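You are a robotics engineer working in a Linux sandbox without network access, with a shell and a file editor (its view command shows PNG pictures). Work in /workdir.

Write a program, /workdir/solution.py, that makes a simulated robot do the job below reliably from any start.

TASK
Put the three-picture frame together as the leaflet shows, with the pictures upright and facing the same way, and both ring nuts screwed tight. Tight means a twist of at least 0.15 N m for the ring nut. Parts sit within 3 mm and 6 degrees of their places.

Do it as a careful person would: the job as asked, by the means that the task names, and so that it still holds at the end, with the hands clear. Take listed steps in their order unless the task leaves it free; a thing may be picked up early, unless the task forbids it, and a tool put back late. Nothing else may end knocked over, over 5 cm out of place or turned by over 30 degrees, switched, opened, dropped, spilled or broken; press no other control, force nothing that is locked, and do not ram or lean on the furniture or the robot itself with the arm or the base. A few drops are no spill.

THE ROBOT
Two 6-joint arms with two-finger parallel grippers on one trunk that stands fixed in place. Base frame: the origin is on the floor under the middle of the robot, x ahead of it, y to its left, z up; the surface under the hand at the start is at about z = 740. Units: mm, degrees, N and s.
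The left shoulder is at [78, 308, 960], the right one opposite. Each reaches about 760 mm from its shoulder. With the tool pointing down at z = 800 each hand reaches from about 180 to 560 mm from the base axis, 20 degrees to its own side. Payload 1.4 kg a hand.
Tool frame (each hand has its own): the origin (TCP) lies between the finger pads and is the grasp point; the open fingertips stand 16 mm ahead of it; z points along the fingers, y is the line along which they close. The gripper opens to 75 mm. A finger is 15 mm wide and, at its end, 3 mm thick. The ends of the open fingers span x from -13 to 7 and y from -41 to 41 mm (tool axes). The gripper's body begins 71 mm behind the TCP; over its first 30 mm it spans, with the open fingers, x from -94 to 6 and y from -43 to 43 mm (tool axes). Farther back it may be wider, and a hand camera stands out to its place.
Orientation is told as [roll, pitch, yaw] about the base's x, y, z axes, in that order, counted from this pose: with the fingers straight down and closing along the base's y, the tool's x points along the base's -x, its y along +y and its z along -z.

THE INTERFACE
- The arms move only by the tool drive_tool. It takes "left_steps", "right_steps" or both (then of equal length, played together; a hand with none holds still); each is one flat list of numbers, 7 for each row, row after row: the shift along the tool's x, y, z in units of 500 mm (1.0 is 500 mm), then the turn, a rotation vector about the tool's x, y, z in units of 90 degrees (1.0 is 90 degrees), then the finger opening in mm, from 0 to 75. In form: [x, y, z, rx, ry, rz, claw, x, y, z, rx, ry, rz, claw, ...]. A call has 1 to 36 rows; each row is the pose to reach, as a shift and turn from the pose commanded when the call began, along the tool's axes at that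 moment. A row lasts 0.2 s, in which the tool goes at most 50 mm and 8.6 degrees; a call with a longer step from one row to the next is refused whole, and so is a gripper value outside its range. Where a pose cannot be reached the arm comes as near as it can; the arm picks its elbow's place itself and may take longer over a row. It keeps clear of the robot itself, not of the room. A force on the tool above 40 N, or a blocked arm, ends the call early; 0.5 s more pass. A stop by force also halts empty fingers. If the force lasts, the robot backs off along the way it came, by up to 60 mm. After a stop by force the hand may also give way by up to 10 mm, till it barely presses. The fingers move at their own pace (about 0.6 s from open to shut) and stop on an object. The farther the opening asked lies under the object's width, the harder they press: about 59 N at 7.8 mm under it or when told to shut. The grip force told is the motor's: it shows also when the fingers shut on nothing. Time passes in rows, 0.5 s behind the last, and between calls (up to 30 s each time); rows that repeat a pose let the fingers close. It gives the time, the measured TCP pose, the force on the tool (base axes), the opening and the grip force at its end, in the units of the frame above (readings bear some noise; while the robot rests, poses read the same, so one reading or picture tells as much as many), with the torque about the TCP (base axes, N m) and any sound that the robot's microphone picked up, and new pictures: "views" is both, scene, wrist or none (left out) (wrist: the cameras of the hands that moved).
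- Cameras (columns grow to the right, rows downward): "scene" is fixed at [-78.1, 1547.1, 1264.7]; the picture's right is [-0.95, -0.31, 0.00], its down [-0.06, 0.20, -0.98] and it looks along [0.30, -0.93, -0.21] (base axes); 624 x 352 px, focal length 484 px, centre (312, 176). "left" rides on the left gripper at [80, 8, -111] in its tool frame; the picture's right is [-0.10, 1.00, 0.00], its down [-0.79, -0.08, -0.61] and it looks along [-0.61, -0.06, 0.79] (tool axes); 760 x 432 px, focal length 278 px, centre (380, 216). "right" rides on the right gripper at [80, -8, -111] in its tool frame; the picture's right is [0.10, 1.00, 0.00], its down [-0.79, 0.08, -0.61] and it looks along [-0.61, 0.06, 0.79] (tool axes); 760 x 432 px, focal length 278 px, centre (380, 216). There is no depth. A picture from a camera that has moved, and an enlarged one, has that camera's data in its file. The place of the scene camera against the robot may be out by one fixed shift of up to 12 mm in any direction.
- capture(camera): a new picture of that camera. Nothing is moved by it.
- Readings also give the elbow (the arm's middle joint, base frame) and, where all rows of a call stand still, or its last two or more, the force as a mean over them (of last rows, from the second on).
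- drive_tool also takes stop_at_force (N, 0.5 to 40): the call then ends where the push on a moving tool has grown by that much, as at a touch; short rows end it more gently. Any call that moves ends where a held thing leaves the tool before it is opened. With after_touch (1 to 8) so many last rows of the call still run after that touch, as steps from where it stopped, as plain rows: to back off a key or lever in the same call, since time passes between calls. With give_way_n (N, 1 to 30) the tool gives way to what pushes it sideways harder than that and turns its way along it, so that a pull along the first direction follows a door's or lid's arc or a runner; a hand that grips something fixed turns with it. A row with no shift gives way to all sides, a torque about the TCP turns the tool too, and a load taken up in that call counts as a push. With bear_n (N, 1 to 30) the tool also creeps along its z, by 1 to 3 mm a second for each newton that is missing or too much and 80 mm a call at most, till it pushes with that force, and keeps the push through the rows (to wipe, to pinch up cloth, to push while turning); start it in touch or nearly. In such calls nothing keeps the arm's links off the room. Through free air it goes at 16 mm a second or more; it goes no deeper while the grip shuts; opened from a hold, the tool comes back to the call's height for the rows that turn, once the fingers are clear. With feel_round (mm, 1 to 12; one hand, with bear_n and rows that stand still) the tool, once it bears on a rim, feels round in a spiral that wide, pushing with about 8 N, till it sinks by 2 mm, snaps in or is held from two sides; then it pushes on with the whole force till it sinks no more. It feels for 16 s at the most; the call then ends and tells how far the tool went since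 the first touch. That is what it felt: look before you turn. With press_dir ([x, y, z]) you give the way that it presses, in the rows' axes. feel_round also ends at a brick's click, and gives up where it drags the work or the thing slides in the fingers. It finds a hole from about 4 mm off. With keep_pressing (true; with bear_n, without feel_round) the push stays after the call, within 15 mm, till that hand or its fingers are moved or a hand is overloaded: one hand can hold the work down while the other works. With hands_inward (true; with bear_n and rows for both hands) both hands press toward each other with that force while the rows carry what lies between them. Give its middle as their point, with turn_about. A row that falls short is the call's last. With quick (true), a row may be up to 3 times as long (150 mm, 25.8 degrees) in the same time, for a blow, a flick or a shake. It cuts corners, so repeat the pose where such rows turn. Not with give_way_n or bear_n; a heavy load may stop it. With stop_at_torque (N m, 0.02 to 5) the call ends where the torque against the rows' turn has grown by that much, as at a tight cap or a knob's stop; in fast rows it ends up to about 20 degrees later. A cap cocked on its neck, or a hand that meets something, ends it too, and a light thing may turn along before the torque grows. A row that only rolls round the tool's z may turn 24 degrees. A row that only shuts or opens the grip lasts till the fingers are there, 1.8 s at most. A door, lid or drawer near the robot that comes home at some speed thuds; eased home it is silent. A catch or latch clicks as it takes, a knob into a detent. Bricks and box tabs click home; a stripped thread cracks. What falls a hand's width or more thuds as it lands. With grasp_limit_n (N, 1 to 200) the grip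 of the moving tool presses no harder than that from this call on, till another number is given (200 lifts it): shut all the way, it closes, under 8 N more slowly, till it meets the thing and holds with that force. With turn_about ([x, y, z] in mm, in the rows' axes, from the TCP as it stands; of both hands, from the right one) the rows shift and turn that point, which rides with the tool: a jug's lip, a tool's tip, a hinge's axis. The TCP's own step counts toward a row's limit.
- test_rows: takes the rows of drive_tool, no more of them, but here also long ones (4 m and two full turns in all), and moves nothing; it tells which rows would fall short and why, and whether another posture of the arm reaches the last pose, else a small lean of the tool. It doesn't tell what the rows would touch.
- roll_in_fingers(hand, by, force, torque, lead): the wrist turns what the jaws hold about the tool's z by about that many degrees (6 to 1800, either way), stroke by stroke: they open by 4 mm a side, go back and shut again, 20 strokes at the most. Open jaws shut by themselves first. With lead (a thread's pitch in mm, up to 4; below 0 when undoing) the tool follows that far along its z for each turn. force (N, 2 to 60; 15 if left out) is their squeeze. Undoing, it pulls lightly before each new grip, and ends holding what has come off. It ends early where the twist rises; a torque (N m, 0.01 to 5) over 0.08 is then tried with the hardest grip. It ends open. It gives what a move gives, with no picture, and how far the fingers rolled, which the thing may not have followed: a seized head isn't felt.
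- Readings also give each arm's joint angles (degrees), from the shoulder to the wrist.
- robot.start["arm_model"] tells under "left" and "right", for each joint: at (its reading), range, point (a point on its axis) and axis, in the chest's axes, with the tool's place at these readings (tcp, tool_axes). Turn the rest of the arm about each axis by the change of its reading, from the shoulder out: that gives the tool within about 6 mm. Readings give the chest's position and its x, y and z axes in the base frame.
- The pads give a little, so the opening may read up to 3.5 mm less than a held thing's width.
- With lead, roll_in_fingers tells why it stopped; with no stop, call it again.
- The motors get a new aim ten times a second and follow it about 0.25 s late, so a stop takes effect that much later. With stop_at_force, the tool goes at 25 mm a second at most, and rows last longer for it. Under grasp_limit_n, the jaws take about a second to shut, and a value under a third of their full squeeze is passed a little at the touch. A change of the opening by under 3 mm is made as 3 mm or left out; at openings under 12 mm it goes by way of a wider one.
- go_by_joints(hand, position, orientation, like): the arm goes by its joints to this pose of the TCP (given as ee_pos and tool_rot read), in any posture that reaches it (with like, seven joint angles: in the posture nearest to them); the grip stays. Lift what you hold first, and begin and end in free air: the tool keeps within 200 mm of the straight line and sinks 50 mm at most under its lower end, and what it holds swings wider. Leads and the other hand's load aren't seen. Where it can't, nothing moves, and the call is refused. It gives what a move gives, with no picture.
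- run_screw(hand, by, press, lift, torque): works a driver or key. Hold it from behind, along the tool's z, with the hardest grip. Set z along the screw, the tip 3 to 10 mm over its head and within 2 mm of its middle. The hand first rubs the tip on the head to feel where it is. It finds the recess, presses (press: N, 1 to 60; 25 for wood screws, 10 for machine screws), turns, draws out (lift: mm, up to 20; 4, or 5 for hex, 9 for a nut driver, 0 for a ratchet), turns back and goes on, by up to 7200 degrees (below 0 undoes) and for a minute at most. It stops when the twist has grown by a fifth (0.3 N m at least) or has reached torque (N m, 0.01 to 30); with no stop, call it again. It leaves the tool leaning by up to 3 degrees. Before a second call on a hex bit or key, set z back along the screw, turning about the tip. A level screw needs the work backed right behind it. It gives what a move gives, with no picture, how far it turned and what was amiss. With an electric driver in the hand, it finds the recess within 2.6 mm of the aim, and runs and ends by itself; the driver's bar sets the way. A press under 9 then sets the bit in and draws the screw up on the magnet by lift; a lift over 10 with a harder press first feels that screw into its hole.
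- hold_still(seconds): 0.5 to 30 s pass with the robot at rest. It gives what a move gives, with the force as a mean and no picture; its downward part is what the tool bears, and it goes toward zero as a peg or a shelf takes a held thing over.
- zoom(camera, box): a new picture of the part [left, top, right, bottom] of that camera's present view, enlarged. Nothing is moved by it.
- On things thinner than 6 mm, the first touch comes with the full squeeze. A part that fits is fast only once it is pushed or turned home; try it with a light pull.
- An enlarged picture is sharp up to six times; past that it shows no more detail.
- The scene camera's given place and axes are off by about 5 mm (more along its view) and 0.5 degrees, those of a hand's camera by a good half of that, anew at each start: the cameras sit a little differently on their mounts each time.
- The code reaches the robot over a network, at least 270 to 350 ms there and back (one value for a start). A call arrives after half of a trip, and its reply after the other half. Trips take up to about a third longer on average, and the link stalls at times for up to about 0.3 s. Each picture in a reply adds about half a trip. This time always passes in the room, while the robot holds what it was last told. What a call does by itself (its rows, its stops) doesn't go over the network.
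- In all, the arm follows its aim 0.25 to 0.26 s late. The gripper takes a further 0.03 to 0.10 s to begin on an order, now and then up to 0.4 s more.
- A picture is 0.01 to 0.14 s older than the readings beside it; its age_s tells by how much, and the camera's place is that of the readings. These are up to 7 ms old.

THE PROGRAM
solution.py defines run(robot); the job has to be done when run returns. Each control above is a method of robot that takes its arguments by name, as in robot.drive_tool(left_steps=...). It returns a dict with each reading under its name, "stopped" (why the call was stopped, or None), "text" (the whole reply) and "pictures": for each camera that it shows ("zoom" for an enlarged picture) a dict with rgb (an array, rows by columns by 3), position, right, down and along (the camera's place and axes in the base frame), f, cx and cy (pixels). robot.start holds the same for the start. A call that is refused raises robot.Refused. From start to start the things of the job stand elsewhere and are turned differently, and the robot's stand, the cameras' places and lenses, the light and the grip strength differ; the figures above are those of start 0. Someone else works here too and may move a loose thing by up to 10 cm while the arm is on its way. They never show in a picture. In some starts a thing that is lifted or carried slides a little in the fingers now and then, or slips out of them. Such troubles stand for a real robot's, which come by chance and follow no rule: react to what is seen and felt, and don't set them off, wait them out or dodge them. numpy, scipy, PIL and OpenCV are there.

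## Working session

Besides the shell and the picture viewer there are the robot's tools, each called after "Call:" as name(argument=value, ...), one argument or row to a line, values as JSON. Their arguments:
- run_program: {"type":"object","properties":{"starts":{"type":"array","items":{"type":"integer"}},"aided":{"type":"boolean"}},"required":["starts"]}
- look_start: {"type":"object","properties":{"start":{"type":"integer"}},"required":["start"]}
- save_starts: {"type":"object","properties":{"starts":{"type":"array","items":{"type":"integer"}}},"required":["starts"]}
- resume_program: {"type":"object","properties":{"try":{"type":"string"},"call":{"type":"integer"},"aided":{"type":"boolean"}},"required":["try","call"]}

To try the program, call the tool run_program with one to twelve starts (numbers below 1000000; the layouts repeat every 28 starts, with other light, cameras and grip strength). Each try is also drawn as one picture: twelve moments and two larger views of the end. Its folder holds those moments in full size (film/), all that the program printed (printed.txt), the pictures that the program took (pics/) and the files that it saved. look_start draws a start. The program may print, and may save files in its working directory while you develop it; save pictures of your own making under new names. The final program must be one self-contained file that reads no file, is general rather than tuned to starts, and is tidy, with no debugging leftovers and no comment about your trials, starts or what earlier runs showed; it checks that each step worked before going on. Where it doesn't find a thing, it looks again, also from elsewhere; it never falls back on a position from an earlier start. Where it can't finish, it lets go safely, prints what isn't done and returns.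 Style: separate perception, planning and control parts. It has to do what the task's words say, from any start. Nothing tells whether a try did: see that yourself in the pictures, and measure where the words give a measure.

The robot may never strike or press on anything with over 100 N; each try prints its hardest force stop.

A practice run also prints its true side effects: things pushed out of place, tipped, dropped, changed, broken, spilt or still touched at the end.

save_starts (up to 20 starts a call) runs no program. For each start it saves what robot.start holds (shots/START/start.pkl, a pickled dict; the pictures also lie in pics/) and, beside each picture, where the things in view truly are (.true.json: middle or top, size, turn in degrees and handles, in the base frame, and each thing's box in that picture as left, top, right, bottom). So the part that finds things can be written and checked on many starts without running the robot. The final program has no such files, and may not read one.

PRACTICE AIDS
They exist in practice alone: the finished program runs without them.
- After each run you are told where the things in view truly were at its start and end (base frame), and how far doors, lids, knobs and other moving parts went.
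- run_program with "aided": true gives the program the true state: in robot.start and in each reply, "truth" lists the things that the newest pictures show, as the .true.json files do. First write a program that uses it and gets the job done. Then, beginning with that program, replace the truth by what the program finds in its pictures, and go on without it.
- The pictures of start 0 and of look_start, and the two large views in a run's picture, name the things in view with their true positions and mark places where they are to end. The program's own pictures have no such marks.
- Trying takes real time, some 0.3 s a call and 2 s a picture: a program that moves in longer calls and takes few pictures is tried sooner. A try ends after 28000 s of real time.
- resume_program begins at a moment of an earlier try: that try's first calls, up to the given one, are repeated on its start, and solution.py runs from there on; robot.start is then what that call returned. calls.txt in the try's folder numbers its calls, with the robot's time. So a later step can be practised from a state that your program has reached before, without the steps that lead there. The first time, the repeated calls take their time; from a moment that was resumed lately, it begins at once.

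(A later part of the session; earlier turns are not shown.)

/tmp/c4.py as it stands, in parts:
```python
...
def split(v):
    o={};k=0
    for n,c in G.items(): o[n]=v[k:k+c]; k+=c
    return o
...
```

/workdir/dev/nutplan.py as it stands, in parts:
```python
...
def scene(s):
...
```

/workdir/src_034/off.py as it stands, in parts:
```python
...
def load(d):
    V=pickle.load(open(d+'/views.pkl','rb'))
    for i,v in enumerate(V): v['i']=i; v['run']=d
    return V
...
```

View /workdir/view/a.png

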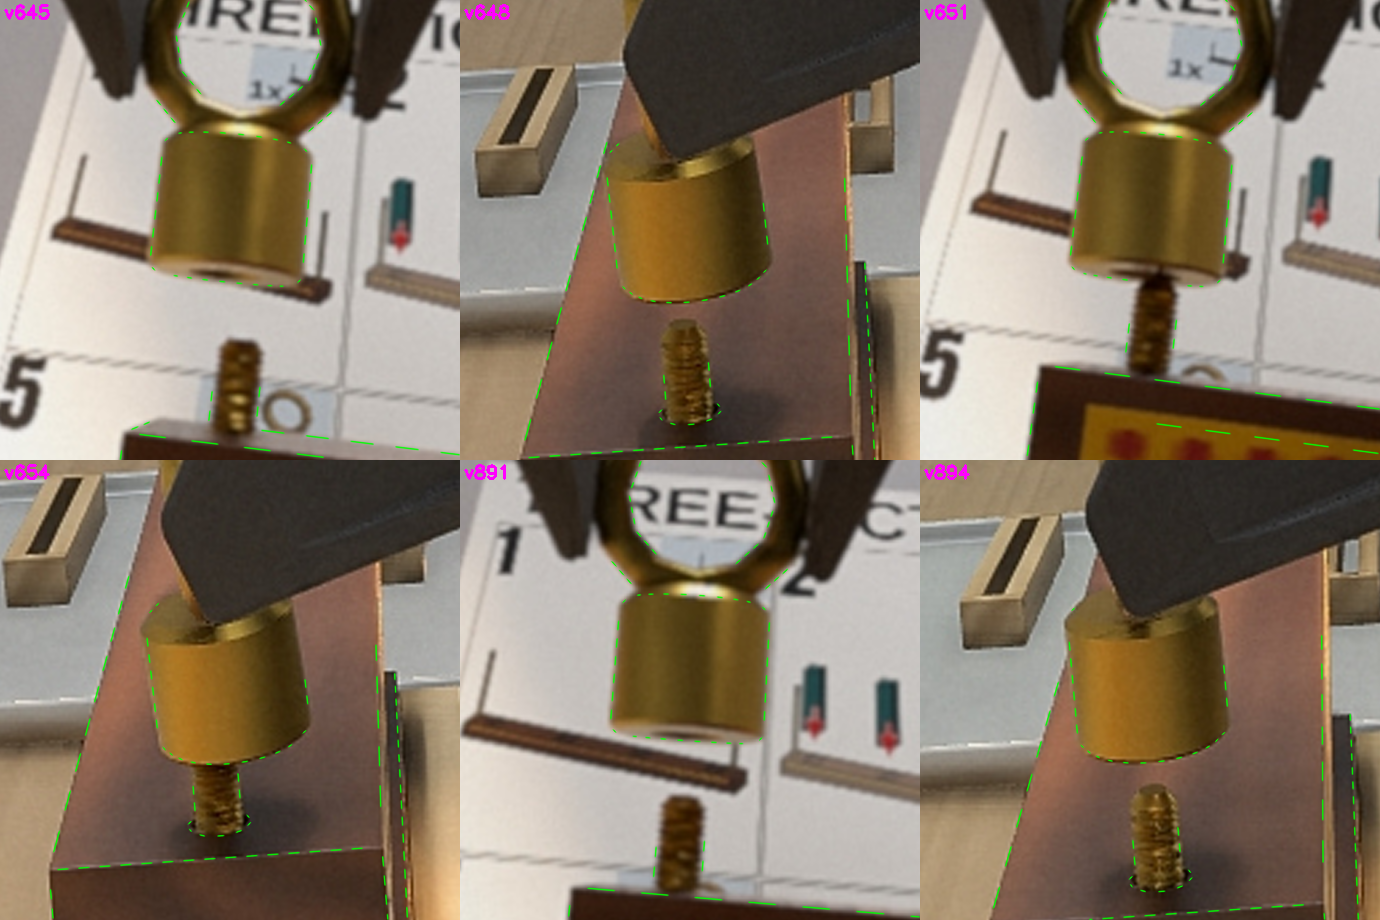

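```bash
cd /workdir && cat > dev/t4.py <<'EOF'
import glob,re,numpy as np
num=lambda s:[float(x) for x in re.findall(r'-?\d+\.\d+',s)]
for f in sorted(glob.glob('runs/0[23]*/notes.txt')):
    L=[l for l in open(f) if not l.startswith('  v') or l.startswith('  view')]
    out=[]; 
    for i,l in enumerate(L):
        if l.startswith('move ring nut') and 'True' in l: out.append('\n   '+' '.join(l.split()[4:8])+':')
        if 'PECK' in l and i+1<len(L) and 'nut at' in L[i+1]:
            a=num(L[i-1]); n=num(L[i+1]); k=i+1
            while k+1<len(L) and 'nut at' in L[k+1]: k+=1
            out.append('(%.1f,%.1f>%.1f,%.1f|%.1f%s)'%(a[0],a[1],n[0],n[1],-n[2],' %.1f'%-num(L[k])[2] if k>i+1 else ''))
    if any('(' in o for o in out): print(f.split('/')[1],' '.join(out))
EOF
python3 dev/t4.py
```

```text
023_start4 
   right lean 73 24.00: (0.7,0.2>1.5,0.7|4.4) (0.1,-0.4>0.4,0.3|3.0 4.6) 
   right lean 73 24.00: (-0.3,0.3>-0.3,0.3|1.8 4.6)
025_start4 
   right lean 73 24.00: (-0.2,-0.0>0.3,0.6|4.6) 
   right lean 73 24.00: (0.4,-0.3>0.0,-0.3|4.0)
030_start17 
   left lean 73 24.00: (0.1,0.2>-0.3,0.1|1.5 2.8) (-0.6,-0.0>-0.8,-0.6|1.3 1.4) (-0.4,0.8>-0.6,0.3|2.1 5.0)
030_start2 
   left lean 73 24.00: (0.3,0.1>0.2,-0.2|1.2 3.1) 
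   left lean 73 24.00: 
   left lean 73 24.00: 
   left lean 20 16.00:
030_start4 
   right lean 73 24.00: (0.6,-0.0>-0.2,-0.3|7.6) (-0.5,0.2>1.9,0.9|-5.2) (-0.7,0.1>1.1,0.9|-5.0) (-0.2,-0.4>5.8,3.8|-10.0) (-0.1,0.0>7.6,2.9|-10.5) (0.7,0.0>3.5,3.0|-9.8) (-0.1,-0.2>4.7,2.4|-9.8) (0.9,-0.9>5.5,2.0|-10.1) (0.5,-0.1>5.8,1.6|-10.0) (0.4,0.3>5.5,2.2|-10.1) (0.3,0.1>5.6,0.0|-6.6) (-0.3,0.0>4.0,0.6|-7.6) 
   right lean 73 24.00: (0.1,0.6>3.0,2.6|-6.6) (0.2,0.4>0.2,0.1|-3.0) (-0.5,0.3>4.1,-0.4|-1.2) (-0.3,0.3>-0.4,0.6|-2.0) (-0.5,0.2>2.1,-1.2|2.5 5.1)
033_start0 
   left lean 73 24.00: 
   left lean 73 24.00: (-0.6,0.0>-0.3,0.3|4.6) 
   right lean 73 24.00: (0.1,-0.4>-0.1,-0.6|4.3)
033_start13 
   left lean 73 24.00: (-0.4,-0.2>-0.4,-0.0|5.0) 
   left lean 73 24.00: (-0.1,-0.5>0.5,0.2|4.3)
033_start17 
   left lean 73 24.00: (0.5,-0.1>0.3,0.2|4.6) 
   left lean 73 24.00: (-0.2,0.7>-0.0,-0.1|4.3)
033_start2 
   left lean 73 24.00: 
   left lean 73 24.00: (0.6,-0.1>-0.1,0.1|2.0 2.1) (-0.4,0.5>-1.1,-0.0|3.9) 
   left lean 73 24.00: (-0.5,0.3>-0.2,-0.6|3.7 4.4)
033_start4 
   right lean 73 24.00: (-0.0,-0.0>0.1,-0.2|4.6) 
   right lean 73 24.00: (-0.1,-0.8>-0.2,-0.4|3.4 4.4)
035_start1 
   left lean 73 24.00: (0.4,-0.3>-0.0,-0.5|4.9) 
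   left lean 73 24.00: (0.4,-0.1>-0.0,-0.4|4.4)
035_start10 
   left lean 73 24.00: (0.3,0.6>0.2,0.3|1.6 4.9) 
   right lean 73 24.00: (0.4,0.3>0.0,-0.8|3.0 4.4)
035_start14 
   left lean 73 24.00: (-0.1,0.7>0.3,0.6|0.1) (-0.3,0.7>0.2,0.2|0.3) (0.2,-0.5>1.2,-1.3|1.2 4.7) 
   right lean 73 24.00: (-0.1,-0.3>0.3,-0.6|3.1 3.3)
035_start5 
   left lean 73 24.00: (-0.2,-0.7>-0.1,-0.2|3.5 3.9) 
   right lean 73 24.00: (-0.1,0.6>0.8,2.4|-0.3) (0.3,-0.6>1.4,0.2|0.6 0.5) (0.3,-0.1>0.4,0.4|-0.3) (-0.0,0.5>-0.3,0.2|-0.4) (-0.4,-0.5>-0.3,-1.2|-0.4) (0.5,0.6>1.2,2.1|-0.1) (0.4,0.6>0.2,1.0|-0.3) (-0.2,-0.3>0.1,0.4|-0.3) (-0.1,-0.0>0.6,-0.2|0.4) (-0.3,-0.8>-0.3,-0.5|-0.3) (-0.2,-0.2>0.7,-0.0|0.4) (-0.0,0.7>1.5,0.1|1.0 1.4) 
   right lean 73 24.00: (-0.6,-0.7>-0.3,-0.3|3.4 4.6)
035_start8 
   left lean 73 24.00: (0.1,0.0>-0.5,0.1|1.6 1.8) (0.1,0.4>-0.2,0.3|1.3 1.5) (-0.1,-0.1>-1.1,-0.2|2.5 3.5) 
   left lean 73 24.00: (-0.4,0.6>0.0,0.6|0.0) (-0.2,0.3>-0.2,0.5|-0.0) (-0.3,0.4>-0.4,1.3|0.1) (0.2,-0.5>0.9,-1.7|0.5) (-0.6,0.3>0.1,-0.0|0.5) (0.2,0.7>1.2,-0.1|0.2) (-0.3,0.0>-0.1,-0.2|-0.1) (0.4,-0.3>0.3,-0.2|-0.1) (-0.1,0.3>0.9,-0.9|0.0) (0.1,0.3>0.8,-0.8|-0.0) (0.1,0.0>0.5,0.4|-0.1) (-0.6,0.0>0.0,-0.9|-0.2) 
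   left lean 73 24.00: (0.1,0.5>-0.3,0.2|2.7 4.5)
035_start9 
   left lean 73 24.00: (-0.4,0.6>-0.8,0.3|1.7 2.1) (-0.2,0.7>-0.7,0.4|1.8 3.8) 
   left lean 73 24.00: (-0.1,-0.5>0.2,-0.3|4.5)
```

```bash
cd /workdir && for s in 14 3 10; do W=150 ./nt 035_start$s | sed -n '/DONE.*picture 3/,/DONE.*head/p' | grep 'DONE\|TROUBLE\|PECK\|ends\|^move\|^take\|view\|KEY\|seen' | head -60; done
```

```text
DONE c314 t558 picture 3
move head rail 0.60 right lean 35 34.00 [460.76 19.14 846.98] True
take head rail right miss [-0.34 1.43 0.94 -0.01 -0.03 0.03] width 33.50
  view [-0.02 0.77 -0.64] [185.49 -178.92 -87.35] q [31.44 43.52 62.52 54.91 59.31 -52.78]
  view [-0.05 0.77 -0.64] [79.75 -224.95 -135.89] q [31.18 43.46 62.63 52.92 61.90 -52.53]
  aim 0 seen [1.76 -1.38 -1.45 -1.94] h 1.6 [0.99 0.10 -0.48]
  aim 4 seen [-2.21 0.11 -0.68 -0.86] h 2.3 [2.16 0.33 0.65]
  aim 9 seen [17.04 -2.60 7.66 -3.01] h 6.7 [0.82 2.22 -1.72]
  aim 14 seen [-19.14 4.37 -13.22 3.35] h 2.7 [2.63 -1.97 1.55]
TROUBLE c371 the head rail cannot be brought over its place
  view [0.04 0.80 -0.60] [182.28 -177.13 -84.72] q [30.85 41.96 66.44 54.51 51.10 -54.37]
  aim 0 seen [-28.75 3.47 -20.41 3.58] h 8.7 [-0.56 -3.70 1.74]
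  aim 4 seen [-1.41 1.28 0.31 1.11] h 1.4 [0.21 -0.42 0.40]
  aim 7 seen [0.53 0.56 1.50 0.49] h 7.9 [-0.40 -0.20 0.23]
  aim 8 seen [1.22 0.60 1.42 0.54] h 9.2 [-0.52 -0.23 0.08]
  aim 9 seen [1.13 0.47 1.12 0.47] h 6.7 [-0.50 -0.39 0.01]
  PECK c408 [0.92 0.53 -0.27] [0.82 0.53 -0.05]
  ends [1.78 0.58 96.43] [1.22 0.58 96.17]
  aim 0 seen [-2.02 -1.01 -1.54 -1.20] h 1.0 [0.27 -0.63 0.15]
  aim 3 seen [-0.34 -0.42 -0.65 -0.63] h 8.1 [-0.10 -0.23 0.00]
  PECK c420 [0.16 0.18 -1.01] [0.18 0.18 0.55]
  ends [0.05 0.12 96.32] [0.12 0.12 96.29]
  aim 0 seen [0.89 0.50 0.88 0.35] h 6.7 [-0.13 0.04 0.05]
  PECK c427 [1.09 0.65 -0.51] [1.03 0.65 0.72]
  ends [1.17 0.59 96.28] [1.16 0.59 96.21]
  aim 0 seen [-0.56 -1.03 -0.93 -1.21] h 2.5 [0.18 -0.75 -0.02]
  aim 1 seen [0.58 -0.14 0.29 -0.30] h 6.7 [-0.12 -0.19 -0.01]
  PECK c437 [0.69 -0.15 -1.47] [0.53 -0.15 -0.04]
  ends [0.71 -0.08 96.03] [0.81 -0.08 96.06]
  aim 0 seen [-1.48 -1.58 -1.60 -1.67] h 3.5 [-0.03 -0.78 0.01]
  aim 1 seen [-0.44 0.26 -0.27 0.19] h 7.5 [-0.40 -0.15 0.07]
  PECK c447 [0.33 0.47 -0.40] [0.35 0.47 0.33]
  ends [0.16 0.52 96.27] [0.23 0.52 96.09]
  aim 0 seen [-0.74 -0.12 -0.56 -0.13] h 4.6 [-0.30 -0.53 0.05]
  aim 4 seen [0.73 -1.05 0.58 -1.08] h 7.5 [-0.49 -0.27 -0.01]
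  aim 5 seen [-0.11 -0.14 -0.04 -0.19] h 8.4 [-0.49 -0.30 0.05]
  PECK c463 [1.04 0.24 -0.23] [1.31 0.24 -0.41]
  ends [1.22 0.18 96.17] [0.90 0.18 96.29]
TROUBLE c466 the head rail does not go onto the rods
move head rail 0.56 right lean 35 34.00 [459.87 18.57 846.97] True
take head rail right miss [-2.99 1.77 -0.25 0.12 -0.49 -0.19] width 33.50
  view [-0.03 0.75 -0.67] [182.97 -176.05 -84.01] q [31.51 43.34 61.17 55.81 58.72 -53.15]
  view [-0.08 0.75 -0.66] [79.37 -227.21 -137.94] q [30.65 43.33 61.20 52.14 62.67 -51.61]
  aim 0 seen [-1.44 -2.22 -1.27 -2.67] h 3.2 [0.65 0.02 0.17]
  aim 4 seen [-1.30 -2.13 -2.27 -3.29] h 2.2 [2.79 0.39 0.23]
  aim 8 seen [3.59 -3.01 0.28 -3.51] h 5.1 [0.74 0.09 -0.51]
  aim 9 seen [0.21 -2.78 -2.37 -3.60] h 3.4 [1.56 0.22 -0.25]
  aim 12 seen [16.23 -3.44 7.08 -3.85] h 6.4 [0.78 2.23 -1.67]
  aim 14 seen [-9.80 -2.94 -9.44 -3.41] h 3.8 [0.67 -2.09 0.21]
TROUBLE c562 the head rail cannot be brought over its place
  view [-0.02 0.77 -0.64] [180.71 -178.31 -84.62] q [30.73 42.14 64.25 52.40 54.41 -52.76]
  view [-0.03 0.77 -0.64] [105.42 -241.63 -50.08] q [30.68 42.14 64.23 52.28 54.64 -52.86]
  aim 0 seen [-4.99 -0.90 -2.57 -0.99] h 9.7 [-0.44 -0.42 0.54]
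  aim 4 seen [-0.11 -0.27 -2.20 -0.28] h 7.9 [-0.51 -1.10 -0.39]
  aim 7 seen [-0.83 -0.24 -1.35 -0.24] h 6.6 [-0.45 -0.85 -0.09]
  aim 8 seen [-0.21 0.33 1.02 0.30] h 9.8 [-0.61 -0.32 0.28]
  PECK c607 [0.04 0.23 -0.68] [1.13 0.23 -0.34]
  ends [1.10 0.26 95.79] [-0.26 0.25 96.33]
  aim 0 seen [-0.69 -0.89 -0.40 -1.14] h 2.4 [0.33 -0.11 0.14]
  aim 3 seen [0.45 0.23 -0.10 0.03] h 4.8 [0.12 0.01 -0.05]
DONE c420 t766 picture 3
move head rail 0.18 right lean 15 34.00 [411.41 -80.37 847.03] True
take head rail right miss [2.57 0.92 0.23 -0.15 0.45 0.19] width 33.70
  view [-0.02 0.58 -0.82] [133.08 -224.62 -83.64] q [32.18 31.80 78.05 64.53 80.64 -56.09]
  view [-0.02 0.58 -0.81] [134.60 -221.61 -84.94] q [32.10 31.80 78.06 64.45 80.61 -56.09]
  aim 0 seen [-2.84 -5.35 -4.49 -6.27] h 1.7 [1.63 -1.19 0.00]
  aim 4 seen [0.29 -1.24 -1.16 -1.81] h 6.9 [0.60 0.32 -0.09]
  aim 7 seen [0.24 0.67 -1.10 0.15] h 7.8 [0.46 0.54 -0.09]
  PECK c462 [-2.01 -0.61 -12.21] [-1.94 -0.50 -4.01]
  ends [-5.50 -1.01 93.75] [-1.77 -1.24 82.89]
  aim 0 seen [-2.27 -0.87 -1.49 -1.15] h 10.2 [-0.18 -0.07 0.26]
  aim 1 seen [-0.29 -0.39 0.71 -0.67] h 5.5 [0.16 -0.57 0.30]
  PECK c478 [-1.84 -1.30 -8.80] [-0.13 -1.25 -3.78]
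  ends [-0.07 -2.02 92.77] [-2.31 -2.09 86.84]
  aim 0 seen [-2.51 -0.65 -1.81 -0.82] h 7.2 [-0.21 -0.15 0.21]
  aim 3 seen [0.26 0.49 0.05 0.38] h 8.7 [-0.49 0.16 0.01]
  PECK c496 [-0.89 -0.51 -9.00] [-0.84 -0.48 -4.72]
  ends [-1.13 -0.48 93.02] [-1.37 -0.55 86.89]
  aim 0 seen [-1.73 -0.23 -1.65 -0.54] h 11.7 [-0.25 0.28 0.13]
  aim 2 seen [0.09 0.11 -0.22 -0.17] h 7.1 [0.04 -0.18 0.04]
  PECK c513 [-1.30 -0.82 -8.97] [-0.87 -0.77 -3.94]
  ends [-0.79 -0.70 92.96] [-0.77 -0.77 86.71]
  aim 0 seen [-0.18 0.68 -1.70 0.37] h 9.5 [-0.08 0.41 -0.20]
  aim 2 seen [-0.97 0.14 -0.53 -0.14] h 9.5 [-0.13 0.43 0.19]
  PECK c530 [-2.21 -0.81 -8.45] [-1.10 -0.77 -3.52]
  ends [-1.16 -0.74 93.15] [-2.00 -0.80 87.30]
  aim 0 seen [-1.67 -1.04 -1.38 -1.42] h 11.7 [0.00 0.30 0.20]
  aim 2 seen [-0.04 0.10 -0.55 -0.25] h 8.8 [0.08 -0.12 0.02]
  PECK c547 [-1.36 -0.86 -10.32] [-1.25 -0.80 -4.37]
  ends [-1.02 -1.18 93.00] [-1.28 -1.29 85.18]
TROUBLE c552 the head rail does not go onto the rods
  view [-0.01 0.63 -0.78] [129.74 -219.11 -86.02] q [29.80 27.56 82.95 61.48 77.61 -58.85]
  view [-0.01 0.63 -0.78] [129.06 -220.52 -86.12] q [29.80 27.57 82.99 61.43 77.61 -58.88]
  aim 0 seen [-10.18 -17.98 -1.56 -14.44] h -1.2 [-5.71 -1.18 1.14]
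  aim 4 seen [-6.71 -17.63 -4.63 -12.65] h -6.4 [-6.57 -0.03 -0.46]
TROUBLE c588 go_by_joints was refused: it found no way there; nothing moved
TROUBLE c590 the right arm has no clear way
TROUBLE c593 the right arm has no clear way
TROUBLE c595 the right arm has no clear way
DONE c375 t580 picture 3
move head rail 0.66 right lean 35 34.00 [472.90 15.34 847.05] True
take head rail right miss [-2.89 1.99 0.65 0.09 -0.67 0.13] width 33.40
  view [-0.02 0.75 -0.66] [152.45 -215.86 -57.46] q [31.21 44.09 61.21 55.62 58.81 -51.07]
  view [-0.06 0.74 -0.67] [79.45 -222.65 -137.62] q [31.23 44.04 61.47 52.50 60.82 -50.74]
  aim 0 seen [12.87 -0.65 4.54 -0.79] h 4.8 [0.26 1.21 -1.61]
  aim 4 seen [-17.33 0.98 -13.49 0.17] h 3.0 [1.75 -1.07 1.06]
  aim 9 seen [10.57 -0.67 6.59 -1.22] h 3.5 [1.04 2.20 -0.60]
  aim 14 seen [-19.35 1.51 -15.78 0.49] h 1.5 [2.60 -1.21 1.10]
TROUBLE c433 the head rail cannot be brought over its place
  view [0.05 0.77 -0.64] [149.86 -211.89 -60.66] q [31.03 42.04 64.82 55.98 54.74 -51.78]
  view [0.03 0.77 -0.64] [114.99 -240.40 -47.49] q [30.85 41.97 64.93 54.94 54.15 -51.79]
  aim 0 seen [-22.74 -0.77 -14.08 -0.73] h 6.4 [-0.15 -3.17 1.80]
  aim 4 seen [-6.04 -0.80 -5.24 -1.15] h 7.0 [0.36 -0.97 0.28]
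  aim 9 seen [-0.51 1.59 0.54 1.36] h 8.0 [0.07 -0.56 0.29]
  aim 12 seen [-1.66 -0.14 -1.09 -0.43] h 5.9 [0.31 -0.99 0.21]
  aim 13 seen [-0.11 -0.01 1.05 -0.18] h 7.8 [-0.06 -0.65 0.30]
  PECK c488 [-0.14 0.05 -1.38] [1.01 0.06 0.68]
  ends [0.90 0.29 95.87] [-0.60 0.28 96.47]
  aim 0 seen [-0.99 -0.21 -0.04 -0.45] h 6.6 [0.14 0.07 0.27]
  aim 2 seen [-0.17 0.26 -0.18 0.06] h 7.9 [0.01 0.07 0.07]
  PECK c508 [-0.77 -0.33 -8.44] [-0.83 -0.30 -4.38]
  ends [-0.24 -0.14 91.78] [-0.55 -0.17 87.64]
  ends [0.57 0.37 71.13] [0.20 0.36 72.01]
  ends after [0.81 0.12 70.90] [0.38 0.12 71.08]
DONE c526 t798 the head rail
```

```bash
cd /workdir && grep -A9 'PECK c420' runs/035_start14/notes.txt | cut -c1-150;  W=150 ./nt 035_start14 | sed -n '/PECK c607/,/DONE.*head/p' | grep 'DONE\|TROUBLE\|PECK\|ends'
```

```text
  PECK c420 [0.16 0.18 -1.01] [0.18 0.18 0.55]
  v422 l foot rail z4.7 sup 0.87 22  [-0.44 -0.42 0.53 0.08 0.26 -0.10] sd [0.60 0.60 0.40 0.10 0.30 0.20] 0.0s
  v423 l head rail z4.7 sup 0.76 51  [0.13 0.55 0.63 -0.33 0.05 0.10] sd [1.20 2.30 0.90 0.60 0.30 0.50] 0.3s
  v424 l foot rail z2.6 sup 0.81 20  [-0.78 0.55 0.75 0.22 0.27 0.19] sd [0.50 0.50 0.40 0.10 0.20 0.20] 0.0s
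  v425 l head rail z2.6 sup 0.73 26  [-0.20 0.34 0.06 -0.03 0.21 -0.00] sd [1.00 2.20 0.30 0.20 0.30 0.50] 0.0s
  ends [0.05 0.12 96.32] [0.12 0.12 96.29]
  level [-0.21 0.06 0.03] [0.02 -0.35 -0.23 -0.41 -0.22 0.05]
  v426 l foot rail z4.7 sup 0.87 24  [-0.27 0.07 0.53 0.09 0.23 -0.00] sd [0.50 0.30 0.40 0.10 0.20 0.20] 0.0s
  v427 l head rail z4.7 sup 0.75 50  [0.05 0.63 -0.10 0.03 0.03 0.14] sd [1.00 2.20 0.60 0.50 0.30 0.40] 0.3s
  v428 l foot rail z2.6 sup 0.81 20  [-0.80 0.56 0.77 0.22 0.25 0.18] sd [0.50 0.30 0.40 0.10 0.20 0.10] 0.0s
  PECK c607 [0.04 0.23 -0.68] [1.13 0.23 -0.34]
  ends [1.10 0.26 95.79] [-0.26 0.25 96.33]
  PECK c628 [0.21 0.34 -1.08] [0.10 0.34 0.72]
  ends [-0.51 -0.32 95.70] [-0.50 -0.32 94.58]
  PECK c648 [-0.97 -1.03 -11.45] [-1.21 -0.98 -6.09]
  ends [-0.96 -0.93 90.11] [-0.50 -0.99 84.23]
  ends [0.31 0.98 71.03] [-0.38 0.97 72.18]
  ends after [0.22 0.56 71.04] [-0.69 0.55 71.86]
DONE c666 t1148 the head rail
```

```bash
cd /workdir && python3 src/off.py runs/035_start14 419 421 423 425
```

```text
(no output)
```

View /workdir/view/a.png

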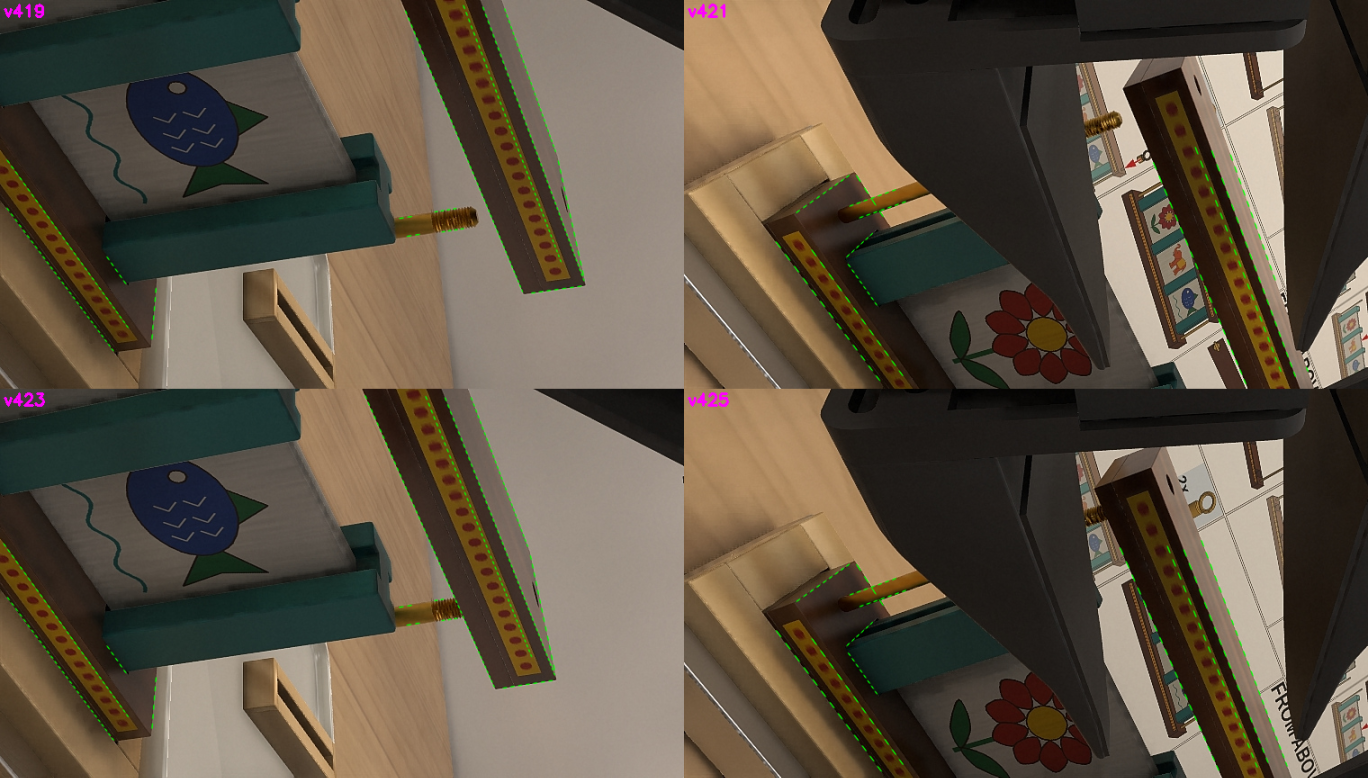

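```bash
cd /workdir && grep -A12 'TROUBLE c562' runs/035_start1/notes.txt | cut -c1-150; grep -h ORIENT runs/03[3-5]*/notes.txt | awk '{print $(NF-2), $(NF-1), $NF, ($3=="False")?"map":"guess"}' | sort | uniq -c | sort -k5,5 -k2,2 | awk '{printf "%s/%s/%s/%s  ", $2,$3,substr($4,1,1),$5}'; python3 src/off.py -e runs/035_start1 514 581
```

```text
TROUBLE c562 the ring nut is not in the fingers
ORIENT left False 0.71 33 True
ORIENT left [444.00 -90.00] 0.77 16 True
ORIENT left [444.00 -90.00] 0.77 16 True
  v514 l foot rail z1.0 sup 0.77 16  [-1.83 -2.17 -0.62 0.04 0.07 -0.22] sd [11.50 10.70 3.10 0.40 0.50 2.90] 0.1s
  v515 l head rail z1.0 sup 0.37 58 LOST [-2.33 0.12 -3.02 -0.14 -0.52 -0.04] sd [2.30 1.90 3.00 0.40 0.50 0.50] 0.1s
D v516 l leaflet score 0.85  sup [0.99] 20 at 750,-60 tilt 2 dz -0 
D v517 l ring nut score 0.52  sup [0.84 0.82 0.78] 44 at 625,202 tilt 32 dz -2 true 15
  v518 l head rail z1.0 sup 0.43 27 LOST [1.18 -1.43 0.97 -0.01 0.23 0.08] sd [3.10 3.10 3.30 0.40 0.50 0.50] 0.2s
D v519 l tray score 0.98  sup [0.96] 53 at 470,250 tilt 0 dz 1 true 8
  v520 l foot rail z1.0 sup 0.58 15  [-0.25 3.07 -2.36 0.35 -0.24 0.18] sd [2.70 2.80 2.60 0.40 0.40 0.50] 0.2s
  v521 l head rail z1.0 sup 0.47 24 LOST [-0.66 2.09 0.09 -0.08 -0.57 0.08] sd [1.50 1.60 2.00 0.30 0.40 0.40] 0.0s
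  v522 l tray z1.0 sup 0.95 25  [0.58 0.06 -0.11 -0.03 -0.20 -0.09] sd [2.30 2.20 1.70 0.30 0.40 0.60] 0.1s
0.00/0/F/guess  0.19/65/F/guess  0.19/69/F/guess  0.22/37/F/guess  0.28/10/F/guess  0.34/36/F/guess  0.35/59/F/guess  0.36/18/F/guess  0.37/23/F/guess  0.38/27/F/guess  0.38/28/F/guess  0.38/59/F/guess  0.40/22/F/guess  0.41/22/F/guess  0.41/60/F/guess  0.41/66/F/guess  0.42/32/F/guess  0.43/19/F/guess  0.43/20/F/guess  0.43/38/F/guess  0.45/47/F/guess  0.46/23/F/guess  0.46/47/F/guess  0.47/37/F/guess  0.48/36/F/guess  0.48/48/F/guess  0.48/58/F/guess  0.49/25/F/guess  0.50/16/F/guess  0.50/44/F/guess  0.51/29/F/guess  0.52/27/F/guess  0.53/48/F/guess  0.53/54/F/guess  0.55/27/T/guess  0.55/29/T/guess  0.55/34/F/guess  0.56/20/T/guess  0.56/34/T/guess  0.56/36/T/guess  0.56/37/T/guess  0.60/37/T/guess  0.61/42/T/guess  0.71/23/T/guess  0.77/16/T/guess  0.78/22/T/guess  0.79/17/T/guess  0.94/65/T/guess  0.96/61/T/guess  0.00/0/F/map  0.01/7/F/map  0.33/21/F/map  0.33/44/F/map  0.34/26/F/map  0.35/13/F/map  0.35/66/F/map  0.36/47/F/map  0.37/14/F/map  0.38/16/F/map  0.39/12/F/map  0.39/22/F/map  0.39/34/F/map  0.39/42/F/map  0.39/44/F/map  0.40/36/F/map  0.41/37/F/map  0.41/58/F/map  0.42/36/F/map  0.42/41/F/map  0.43/28/F/map  0.44/42/F/map  0.44/64/F/map  0.45/20/F/map  0.45/22/F/map  0.45/42/F/map  0.45/37/F/map  0.46/26/F/map  0.46/31/F/map  0.46/37/F/map  0.46/41/F/map  0.47/39/F/map  0.47/45/F/map  0.47/50/F/map  0.47/62/F/map  0.48/17/F/map  0.48/50/F/map  0.48/56/F/map  0.48/61/F/map  0.48/63/F/map  0.48/65/F/map  0.49/27/F/map  0.49/39/F/map  0.49/47/F/map  0.49/63/F/map  0.49/50/F/map  0.50/20/F/map  0.50/50/F/map  0.51/60/F/map  0.52/60/F/map  0.53/31/F/map  0.53/61/F/map  0.55/13/T/map  0.55/43/F/map  0.55/57/F/map  0.55/65/F/map  0.55/66/F/map  0.55/67/T/map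  0.55/68/F/map  0.57/67/T/map  0.59/43/T/map  0.63/31/T/map  0.67/29/T/map  0.69/20/T/map  0.70/19/T/map  0.71/33/T/map  0.72/12/T/map  0.72/20/T/map  0.77/47/T/map  0.80/13/T/map  0.80/33/T/map  0.81/34/T/map  0.81/39/T/map  0.82/33/T/map  0.83/36/T/map  0.84/18/T/map  0.84/33/T/map  0.84/55/T/map  0.85/32/T/map  0.86/33/T/map  0.86/34/T/map  0.86/78/T/map  0.87/35/T/map  0.88/30/T/map  0.89/30/T/map  0.89/35/T/map  0.89/48/T/map  0.90/28/T/map  0.92/34/T/map  0.92/74/T/map  0.94/32/T/map  0.94/62/T/map  0.94/64/T/map  0.95/33/T/map  0.95/78/T/map  0.96/64/T/map  0.96/66/T/map  0.96/69/T/map  0.97/31/T/map  0.97/42/T/map  0.97/45/T/map  0.97/61/T/map  0.97/74/T/map  0.98/47/T/map  0.98/51/T/map  0.98/64/T/map  0.98/65/T/map  0.99/61/T/map  
```

View /workdir/view/a.png

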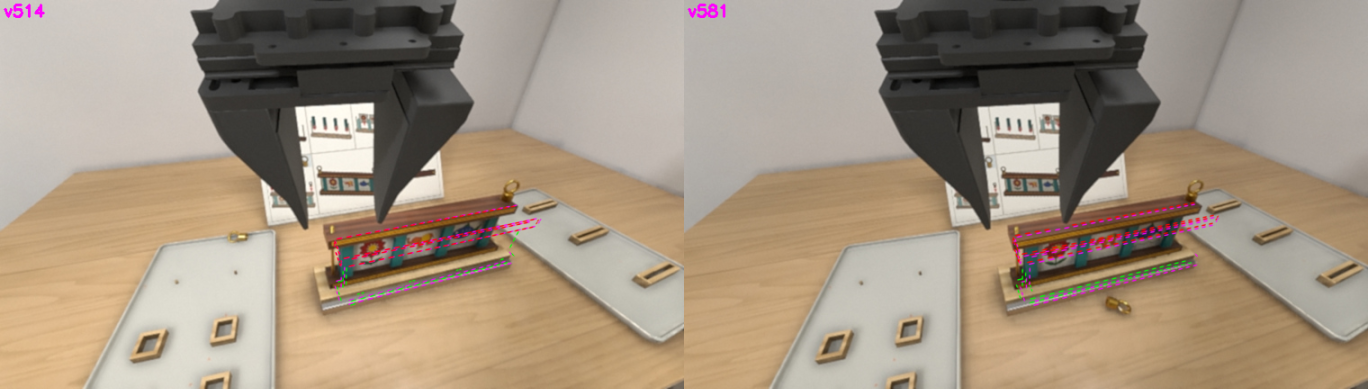

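```bash
cd /workdir && python3 -c "
import json,glob
t=json.load(open(glob.glob('shots/0/pics/*scene.true.json')[0]))
for x in (t if isinstance(t,list) else t.get('things',t)): print(x)
" | cut -c1-220; cat runs/035_start1/printed.txt | tail -30 | cut -c1-300; grep -il 'someone\|moved' runs/*/printed.txt runs/*/calls.txt | head
```

```text
{'name': 'grooved post', 'centre': [358.0, 239.0, 788.0], 'size': [18.0, 20.0, 86.0], 'yaw': -96.0, 'tilt': 0, 'foot_top_z': [745.0, 831.0], 'box': [304, 223, 313, 249]}
{'name': 'grooved post', 'centre': [349.0, 149.0, 788.0], 'size': [18.0, 20.0, 86.0], 'yaw': -96.0, 'tilt': 0, 'foot_top_z': [745.0, 831.0], 'box': [316, 215, 324, 239]}
{'name': 'grooved post', 'centre': [427.0, 232.0, 788.0], 'size': [18.0, 20.0, 86.0], 'yaw': -96.0, 'tilt': 0, 'foot_top_z': [745.0, 831.0], 'box': [283, 220, 292, 246]}
{'name': 'grooved post', 'centre': [418.0, 142.0, 788.0], 'size': [18.0, 20.0, 86.0], 'yaw': -96.0, 'tilt': 0, 'foot_top_z': [745.0, 831.0], 'box': [296, 213, 304, 237]}
{'name': 'small flower picture', 'centre': [439.0, -479.0, 780.0], 'size': [70.0, 5.0, 70.0], 'yaw': -92.0, 'tilt': 0, 'foot_top_z': [745.0, 815.0], 'box': [340, 177, 345, 193]}
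{'name': 'small elephant picture', 'centre': [339.0, -477.0, 780.0], 'size': [70.0, 5.0, 70.0], 'yaw': -92.0, 'tilt': 0, 'foot_top_z': [745.0, 815.0], 'box': [362, 179, 367, 195]}
{'name': 'small fish picture', 'centre': [539.0, -482.0, 780.0], 'size': [70.0, 5.0, 70.0], 'yaw': -92.0, 'tilt': 0, 'foot_top_z': [745.0, 815.0], 'box': [319, 177, 323, 192]}
{'name': 'head rail', 'centre': [442.0, -381.0, 753.0], 'size': [300.0, 34.0, 16.0], 'yaw': -2.0, 'tilt': 0, 'foot_top_z': [745.0, 761.0], 'box': [309, 193, 372, 203]}
{'name': 'ring nut', 'centre': [597.0, 177.0, 751.0], 'size': [26.0, 17.0, 37.0], 'yaw': -161.0, 'tilt': 105, 'foot_top_z': [738.0, 764.0], 'box': [242, 230, 249, 239]}
{'name': 'ring nut', 'centre': [535.0, 88.0, 751.0], 'size': [26.0, 17.0, 37.0], 'yaw': -138.0, 'tilt': 105, 'foot_top_z': [738.0, 764.0], 'box': [270, 224, 278, 232]}
{'name': 'foot rail', 'centre': [465.0, -130.0, 815.0], 'size': [300.0, 34.0, 116.0], 'yaw': -90.0, 'tilt': 0, 'foot_top_z': [757.0, 873.0], 'box': [295, 175, 328, 221]}
{'name': 'frame holder', 'centre': [465.0, -130.0, 753.0], 'size': [333.0, 80.0, 27.0], 'yaw': -90.0, 'tilt': 0, 'foot_top_z': [740.0, 767.0], 'box': [290, 199, 335, 229]}
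{'name': 'small picture tray', 'centre': [440.0, -443.0, 749.0], 'size': [210.0, 330.0, 19.0], 'yaw': -92.0, 'tilt': 0, 'foot_top_z': [740.0, 759.0], 'box': [297, 188, 382, 206]}
{'name': 'frame post tray', 'centre': [452.0, 179.0, 748.0], 'size': [210.0, 330.0, 17.0], 'yaw': -96.0, 'tilt': 0, 'foot_top_z': [740.0, 757.0], 'box': [226, 225, 345, 261]}
Trouble: the ring nut is not in the fingers.
Trouble: the ring nut has not stayed on the rod.
Trouble: no ring nut is to be seen.
Trouble: no ring nut is to be seen.
Trouble: no ring nut is to be seen.
Not done: putting on the left ring nut; tightening the left ring nut; tightening the right ring nut.
runs/004_start8/printed.txt
runs/033_start0/printed.txt
runs/035_start3/printed.txt
```

```bash
cd /workdir && grep -i 'someone\|moved' runs/004_start8/printed.txt runs/033_start0/printed.txt | cut -c1-300; for r in runs/03[345]*; do echo $r $(grep -h TROUBLE $r/notes.txt | cut -d' ' -f2- | cut -c1-70 | tr '\n' '|'); done
```

```text
runs/004_start8/printed.txt:Refused: row 2 steps farther than a row can; nothing moved
runs/033_start0/printed.txt:Trouble: drive_tool was refused: row 29 steps farther than a row can; nothing moved.
runs/033_start0/printed.txt:Trouble: drive_tool was refused: row 29 steps farther than a row can; nothing moved.
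runs/033_start0/printed.txt:Trouble: drive_tool was refused: row 1 steps farther than a row can; nothing moved.
runs/033_start0 c437 the left arm cannot reach|c439 the left arm cannot reach|c494 drive_tool was refused: row 29 steps farther than a row can; noth|c497 drive_tool was refused: row 29 steps farther than a row can; noth|c737 drive_tool was refused: row 1 steps farther than a row can; nothi|c951 the ring nut is not seen on its rod|c992 the ring nut is not seen on its rod|c1033 the ring nut is not seen on its rod|c1074 the ring nut is not seen on its rod|
runs/033_start11 c640 the head rail does not go onto the rods|c644 the head rail is not seen in the fingers|c648 the right arm was stopped: stopped in row 18 (right hand): the he|c704 no head rail is to be seen|c759 no head rail is to be seen|
runs/033_start13 c603 the ring nut is not in the fingers|c635 the ring nut is not in the fingers|c947 the right arm was stopped: stopped in row 3 (right hand): the hel|c990 the right arm was stopped: stopped in row 3 (right hand): the hel|
runs/033_start17 c588 the head rail does not go onto the rods|
runs/033_start2 c177 the post does not go into its socket|c246 the post does not go into its socket|c248 the right arm has no clear way|c593 the left arm was stopped: stopped in row 11 (left hand): the held|c1071 the left arm was stopped: stopped in row 3 (left hand): the held|c1117 the left arm was stopped: stopped in row 3 (left hand): the held|c1156 the left arm was stopped: stopped in row 3 (left hand): the held|c1196 the left arm was stopped: stopped in row 3 (left hand): the held|
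runs/033_start4
runs/033_start6 c70 the post is not where it was|c212 the post is not where it was|c285 the post is not where it was|c353 the post is not where it was|c424 the post is not where it was|c534 no way was found to take the post|
runs/033_start7 c188 the post does not go into its socket|c237 the post does not go into its socket|c342 the post does not go into its socket|c388 the post does not go into its socket|c489 the post does not go into its socket|
runs/034_start10
runs/034_start11
runs/034_start12
runs/034_start19 c223 the post does not go into its socket|c289 the post does not go into its socket|c345 no post is to be seen|c393 no post is to be seen|c441 no post is to be seen|
runs/034_start2
runs/034_start4
runs/034_start6
runs/034_start7
runs/035_start1 c562 the ring nut is not in the fingers|c639 the ring nut has not stayed on the rod|c821 no ring nut is to be seen|c992 no ring nut is to be seen|c1132 no ring nut is to be seen|
runs/035_start10 c433 the head rail cannot be brought over its place|
runs/035_start12 c255 the fingers do not get around the picture|c555 the fingers do not get around the ring nut|c600 the fingers do not get around the ring nut|c714 no way was found to take the ring nut|c829 no way was found to take the ring nut|c943 no way was found to take the ring nut|
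runs/035_start14 c371 the head rail cannot be brought over its place|c466 the head rail does not go onto the rods|c562 the head rail cannot be brought over its place|c877 the right arm cannot reach|c879 the right arm cannot reach|
runs/035_start3 c246 no way was found to take the picture|c552 the head rail does not go onto the rods|c588 go_by_joints was refused: it found no way there; nothing moved|c590 the right arm has no clear way|c593 the right arm has no clear way|c595 the right arm has no clear way|
runs/035_start5 c690 the ring nut does not go onto the rod|c785 the ring nut does not go onto the rod|
runs/035_start8 c443 the left arm was stopped: stopped in row 8 (left hand): the held |c479 the left arm was stopped: stopped in row 6 (left hand): the held |c796 the ring nut does not go onto the rod|c868 the ring nut does not go onto the rod|
runs/035_start9
```

```bash
cd /workdir && grep -B12 -A3 'TROUBLE c443\|TROUBLE c479' runs/035_start8/notes.txt | cut -c1-150; cat > dev/t5.py <<'EOF'
import glob,re
for f in sorted(glob.glob('runs/0[23]*/notes.txt')):
    L=[l for l in open(f) if l.startswith(('move ring','take ring','TROUBLE','put down'))]
    for i,l in enumerate(L):
        if l.startswith('move ring') and '24.00' not in l and i+2<len(L): print(f.split('/')[1],' '.join(l.split()[3:8]),L[i+1].split()[-1] if L[i+1].startswith('take') else L[i+1][:50].strip(), '' if L[i+2].startswith('put') else L[i+2][:70].strip())
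EOF
python3 dev/t5.py
```

```text
  v420 l tray z1.0 sup 0.99 30  [-0.81 -1.80 0.81 0.33 -0.11 0.13] sd [1.60 1.40 1.10 0.30 0.30 0.40] 0.1s
  v421 l tray z1.0 sup 0.00 0 LOST [0.00 0.00 0.00 0.00 0.00 0.00] sd [2.70 1.50 2.50 0.30 0.30 0.50] 0.0s
  v422 l leaflet z1.0 sup 0.87 17  [0.09 -0.24 0.10 0.04 0.02 -0.03] sd [2.70 2.40 2.10 0.70 0.70 0.70] 0.0s
D v423 l ring nut score 0.69  sup [0.87 0.87 0.87] 52 at 529,166 tilt 1 dz 1 true 14
move ring nut 1.25 left lean 79 17.88 [366.52 -1.84 751.19] False
  v424 l ring nut z3.6 sup 0.89 63  [-1.27 0.01 0.22 0.06 0.00 0.41] sd [1.60 1.40 1.30 0.70 1.20 1.80] 0.2s
  v425 l ring nut z3.9 sup 0.91 68  [-0.48 0.48 0.26 0.11 -0.04 -0.05] sd [0.70 0.50 0.60 0.40 0.60 0.90] 0.0s
  near [-0.00 0.40 -0.58 -0.04 -0.17 -0.21]
take ring nut left miss [-2.02 0.12 -0.52 0.32 -0.39 0.17] width 14.30
  v426 l ring nut z3.5 sup 0.91 62  [-0.04 1.90 1.45 10.93 -1.25 -5.41] sd [2.10 1.70 2.70 5.40 7.70 5.10] 0.2s
STOP 442 stopped in row 8 (left hand): the held thing left the tool; the commanded pose is now the measured one
KEY 442 heard thud
TROUBLE c443 the left arm was stopped: stopped in row 8 (left hand): the held thing left the tool; the commanded pose is now the measured one
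ORIENT left False 0.84 33 True
ORIENT left False 0.84 33 True
  v427 l foot rail z1.0 sup 0.84 33  [-0.82 0.94 1.48 -0.00 0.17 0.05] sd [3.70 3.20 3.20 0.40 0.50 0.40] 0.1s
--
  v446 l foot rail z1.0 sup 0.91 34  [0.25 0.23 0.86 -0.04 0.32 0.11] sd [1.70 1.40 1.90 0.30 0.30 0.30] 0.2s
  v447 l head rail z1.0 sup 0.84 51  [-0.79 0.98 -1.06 -0.20 0.27 0.21] sd [0.70 0.90 1.40 0.30 0.40 0.20] 0.1s
  v448 l tray z1.0 sup 0.99 23  [0.18 -0.75 -0.26 -0.05 0.02 -0.02] sd [1.70 1.50 1.30 0.30 0.30 0.50] 0.1s
  v449 l leaflet z1.0 sup 0.98 22  [-6.97 -1.61 0.03 -0.37 3.31 -1.04] sd [4.00 3.10 2.00 0.80 1.00 1.00] 0.1s
D v450 l ring nut score 0.62  sup [0.85 0.85 0.85] 52 at 493,121 tilt 2 dz -4 true 15
move ring nut 2.24 left lean 69 17.88 [443.56 257.22 756.24] False
  v451 l ring nut z3.6 sup 0.77 51  [1.62 -0.17 0.58 -0.39 -1.42 0.20] sd [1.60 1.20 1.40 0.60 1.40 4.00] 0.2s
  v452 l ring nut z3.8 sup 0.75 60  [-0.21 0.52 -0.09 -0.20 0.11 0.27] sd [0.70 0.60 0.80 0.50 0.50 1.00] 0.0s
  near [-0.54 -0.01 -0.32 0.09 -0.26 0.03]
take ring nut left miss [-1.94 0.51 0.38 -0.13 -0.07 0.43] width 14.40
  v453 l ring nut z3.4 sup 0.78 53  [-0.54 3.63 2.04 6.76 -0.85 1.32] sd [2.10 2.00 2.80 6.00 7.20 5.00] 0.2s
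STOP 478 stopped in row 6 (left hand): the held thing left the tool; the commanded pose is now the measured one
TROUBLE c479 the left arm was stopped: stopped in row 6 (left hand): the held thing left the tool; the commanded pose is now the measured one
ORIENT left False 0.81 39 True
ORIENT left False 0.81 39 True
  v454 l foot rail z1.0 sup 0.81 39  [-1.71 0.87 1.60 0.02 0.18 0.01] sd [3.80 3.30 3.30 0.40 0.50 0.40] 0.1s
021_start17 1.05 left lean 104 16.00 14.30 
021_start2 1.07 left lean 90 16.00 14.40 
021_start9 1.02 left lean 104 16.00 14.90 
023_start4 1.18 left lean 63 16.00 15.30 
023_start4 1.14 left lean 75 16.00 14.30 
024_start4 1.18 left lean 63 16.00 15.30 
024_start4 1.12 left lean 75 16.00 14.30 
025_start4 1.18 left lean 63 16.00 15.30 
025_start4 1.13 left lean 75 16.00 14.30 
030_start17 0.99 left lean 120 16.00 15.50 
030_start2 1.02 left lean 105 16.00 15.60 
030_start2 1.12 left lean 120 16.00 15.60 
030_start2 1.15 left lean 104 16.00 14.40 
030_start2 0.18 left lean 20 16.00 14.80 TROUBLE c1363 the right camera cannot be brought there
030_start4 1.19 left lean 76 17.88 15.30 
033_start0 1.25 left lean 72 17.88 14.40 TROUBLE c437 the left arm cannot reach
033_start0 0.98 left lean 105 16.00 15.30 
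033_start0 1.14 left lean 90 16.00 14.40 
033_start13 1.07 left lean 119 17.88 15.20 
033_start13 1.15 left lean 104 16.00 0.00 TROUBLE c603 the ring nut is not in the fingers
033_start13 1.32 left lean 118 19.75 0.00 TROUBLE c635 the ring nut is not in the fingers
033_start13 1.23 left lean 90 16.00 15.20 
033_start17 1.01 left lean 120 16.00 15.50 
033_start17 1.13 left lean 93 16.00 14.60 
033_start2 0.99 left lean 105 16.00 15.60 
033_start2 1.07 left lean 104 16.00 14.80 
033_start2 1.15 left lean 120 16.00 15.60 
033_start4 1.18 left lean 76 17.88 15.00 
033_start4 1.10 left lean 63 16.00 15.00 
035_start1 1.11 left lean 119 16.00 14.60 
035_start1 1.21 left lean 94 17.88 0.00 TROUBLE c562 the ring nut is not in the fingers
035_start1 1.34 left lean 93 17.88 14.20 
035_start10 1.02 left lean 90 16.00 15.40 
035_start10 1.08 left lean 90 16.00 14.30 
035_start12 1.15 left lean 147 16.00 15.40 
035_start12 0.99 right lean 105 16.00 15.60 
035_start12 0.98 right lean 105 16.00 15.60 
035_start12 0.98 right lean 105 16.00 15.40 
035_start12 0.97 right lean 105 16.00 15.40 
035_start12 1.00 right lean 105 16.00 15.40 
035_start12 0.98 right lean 105 16.00 15.40 
035_start12 0.98 right lean 105 16.00 15.40 
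035_start12 0.97 right lean 105 16.00 15.40 
035_start12 0.97 right lean 105 16.00 15.60 
035_start12 0.97 right lean 105 16.00 15.60 
035_start12 0.97 right lean 105 16.00 15.60 
035_start12 0.99 right lean 105 16.00 15.60 
035_start12 0.98 right lean 105 16.00 15.40 
035_start12 1.03 right lean 105 16.00 15.60 
035_start12 0.98 right lean 105 16.00 15.40 
035_start14 0.95 left lean 105 16.00 15.50 
035_start14 1.01 left lean 93 16.00 14.80 
035_start14 1.41 left lean 129 17.88 14.40 
035_start14 1.15 right lean 75 16.00 14.50 TROUBLE c877 the right arm cannot reach
035_start14 1.13 right lean 75 16.00 15.40 
035_start5 0.98 left lean 90 16.00 15.40 
035_start5 1.22 left lean 120 16.00 15.40 
035_start5 0.97 left lean 90 16.00 15.40 
035_start8 1.25 left lean 79 17.88 14.30 TROUBLE c443 the left arm was stopped: stopped in row 8 (left hand): t
035_start8 2.24 left lean 69 17.88 14.40 TROUBLE c479 the left arm was stopped: stopped in row 6 (left hand): t
035_start8 1.06 left lean 93 16.00 15.50 
035_start8 1.27 left lean 140 17.88 14.40 
035_start8 1.06 left lean 119 16.00 14.60 
035_start8 1.04 left lean 104 16.00 14.90 
035_start8 1.04 left lean 104 16.00 14.80 
035_start9 1.13 left lean 104 16.00 14.90 
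035_start9 1.07 left lean 104 16.00 14.90 
035_start9 1.02 left lean 104 16.00 14.90 
035_start9 1.30 left lean 79 17.88 14.40 
```

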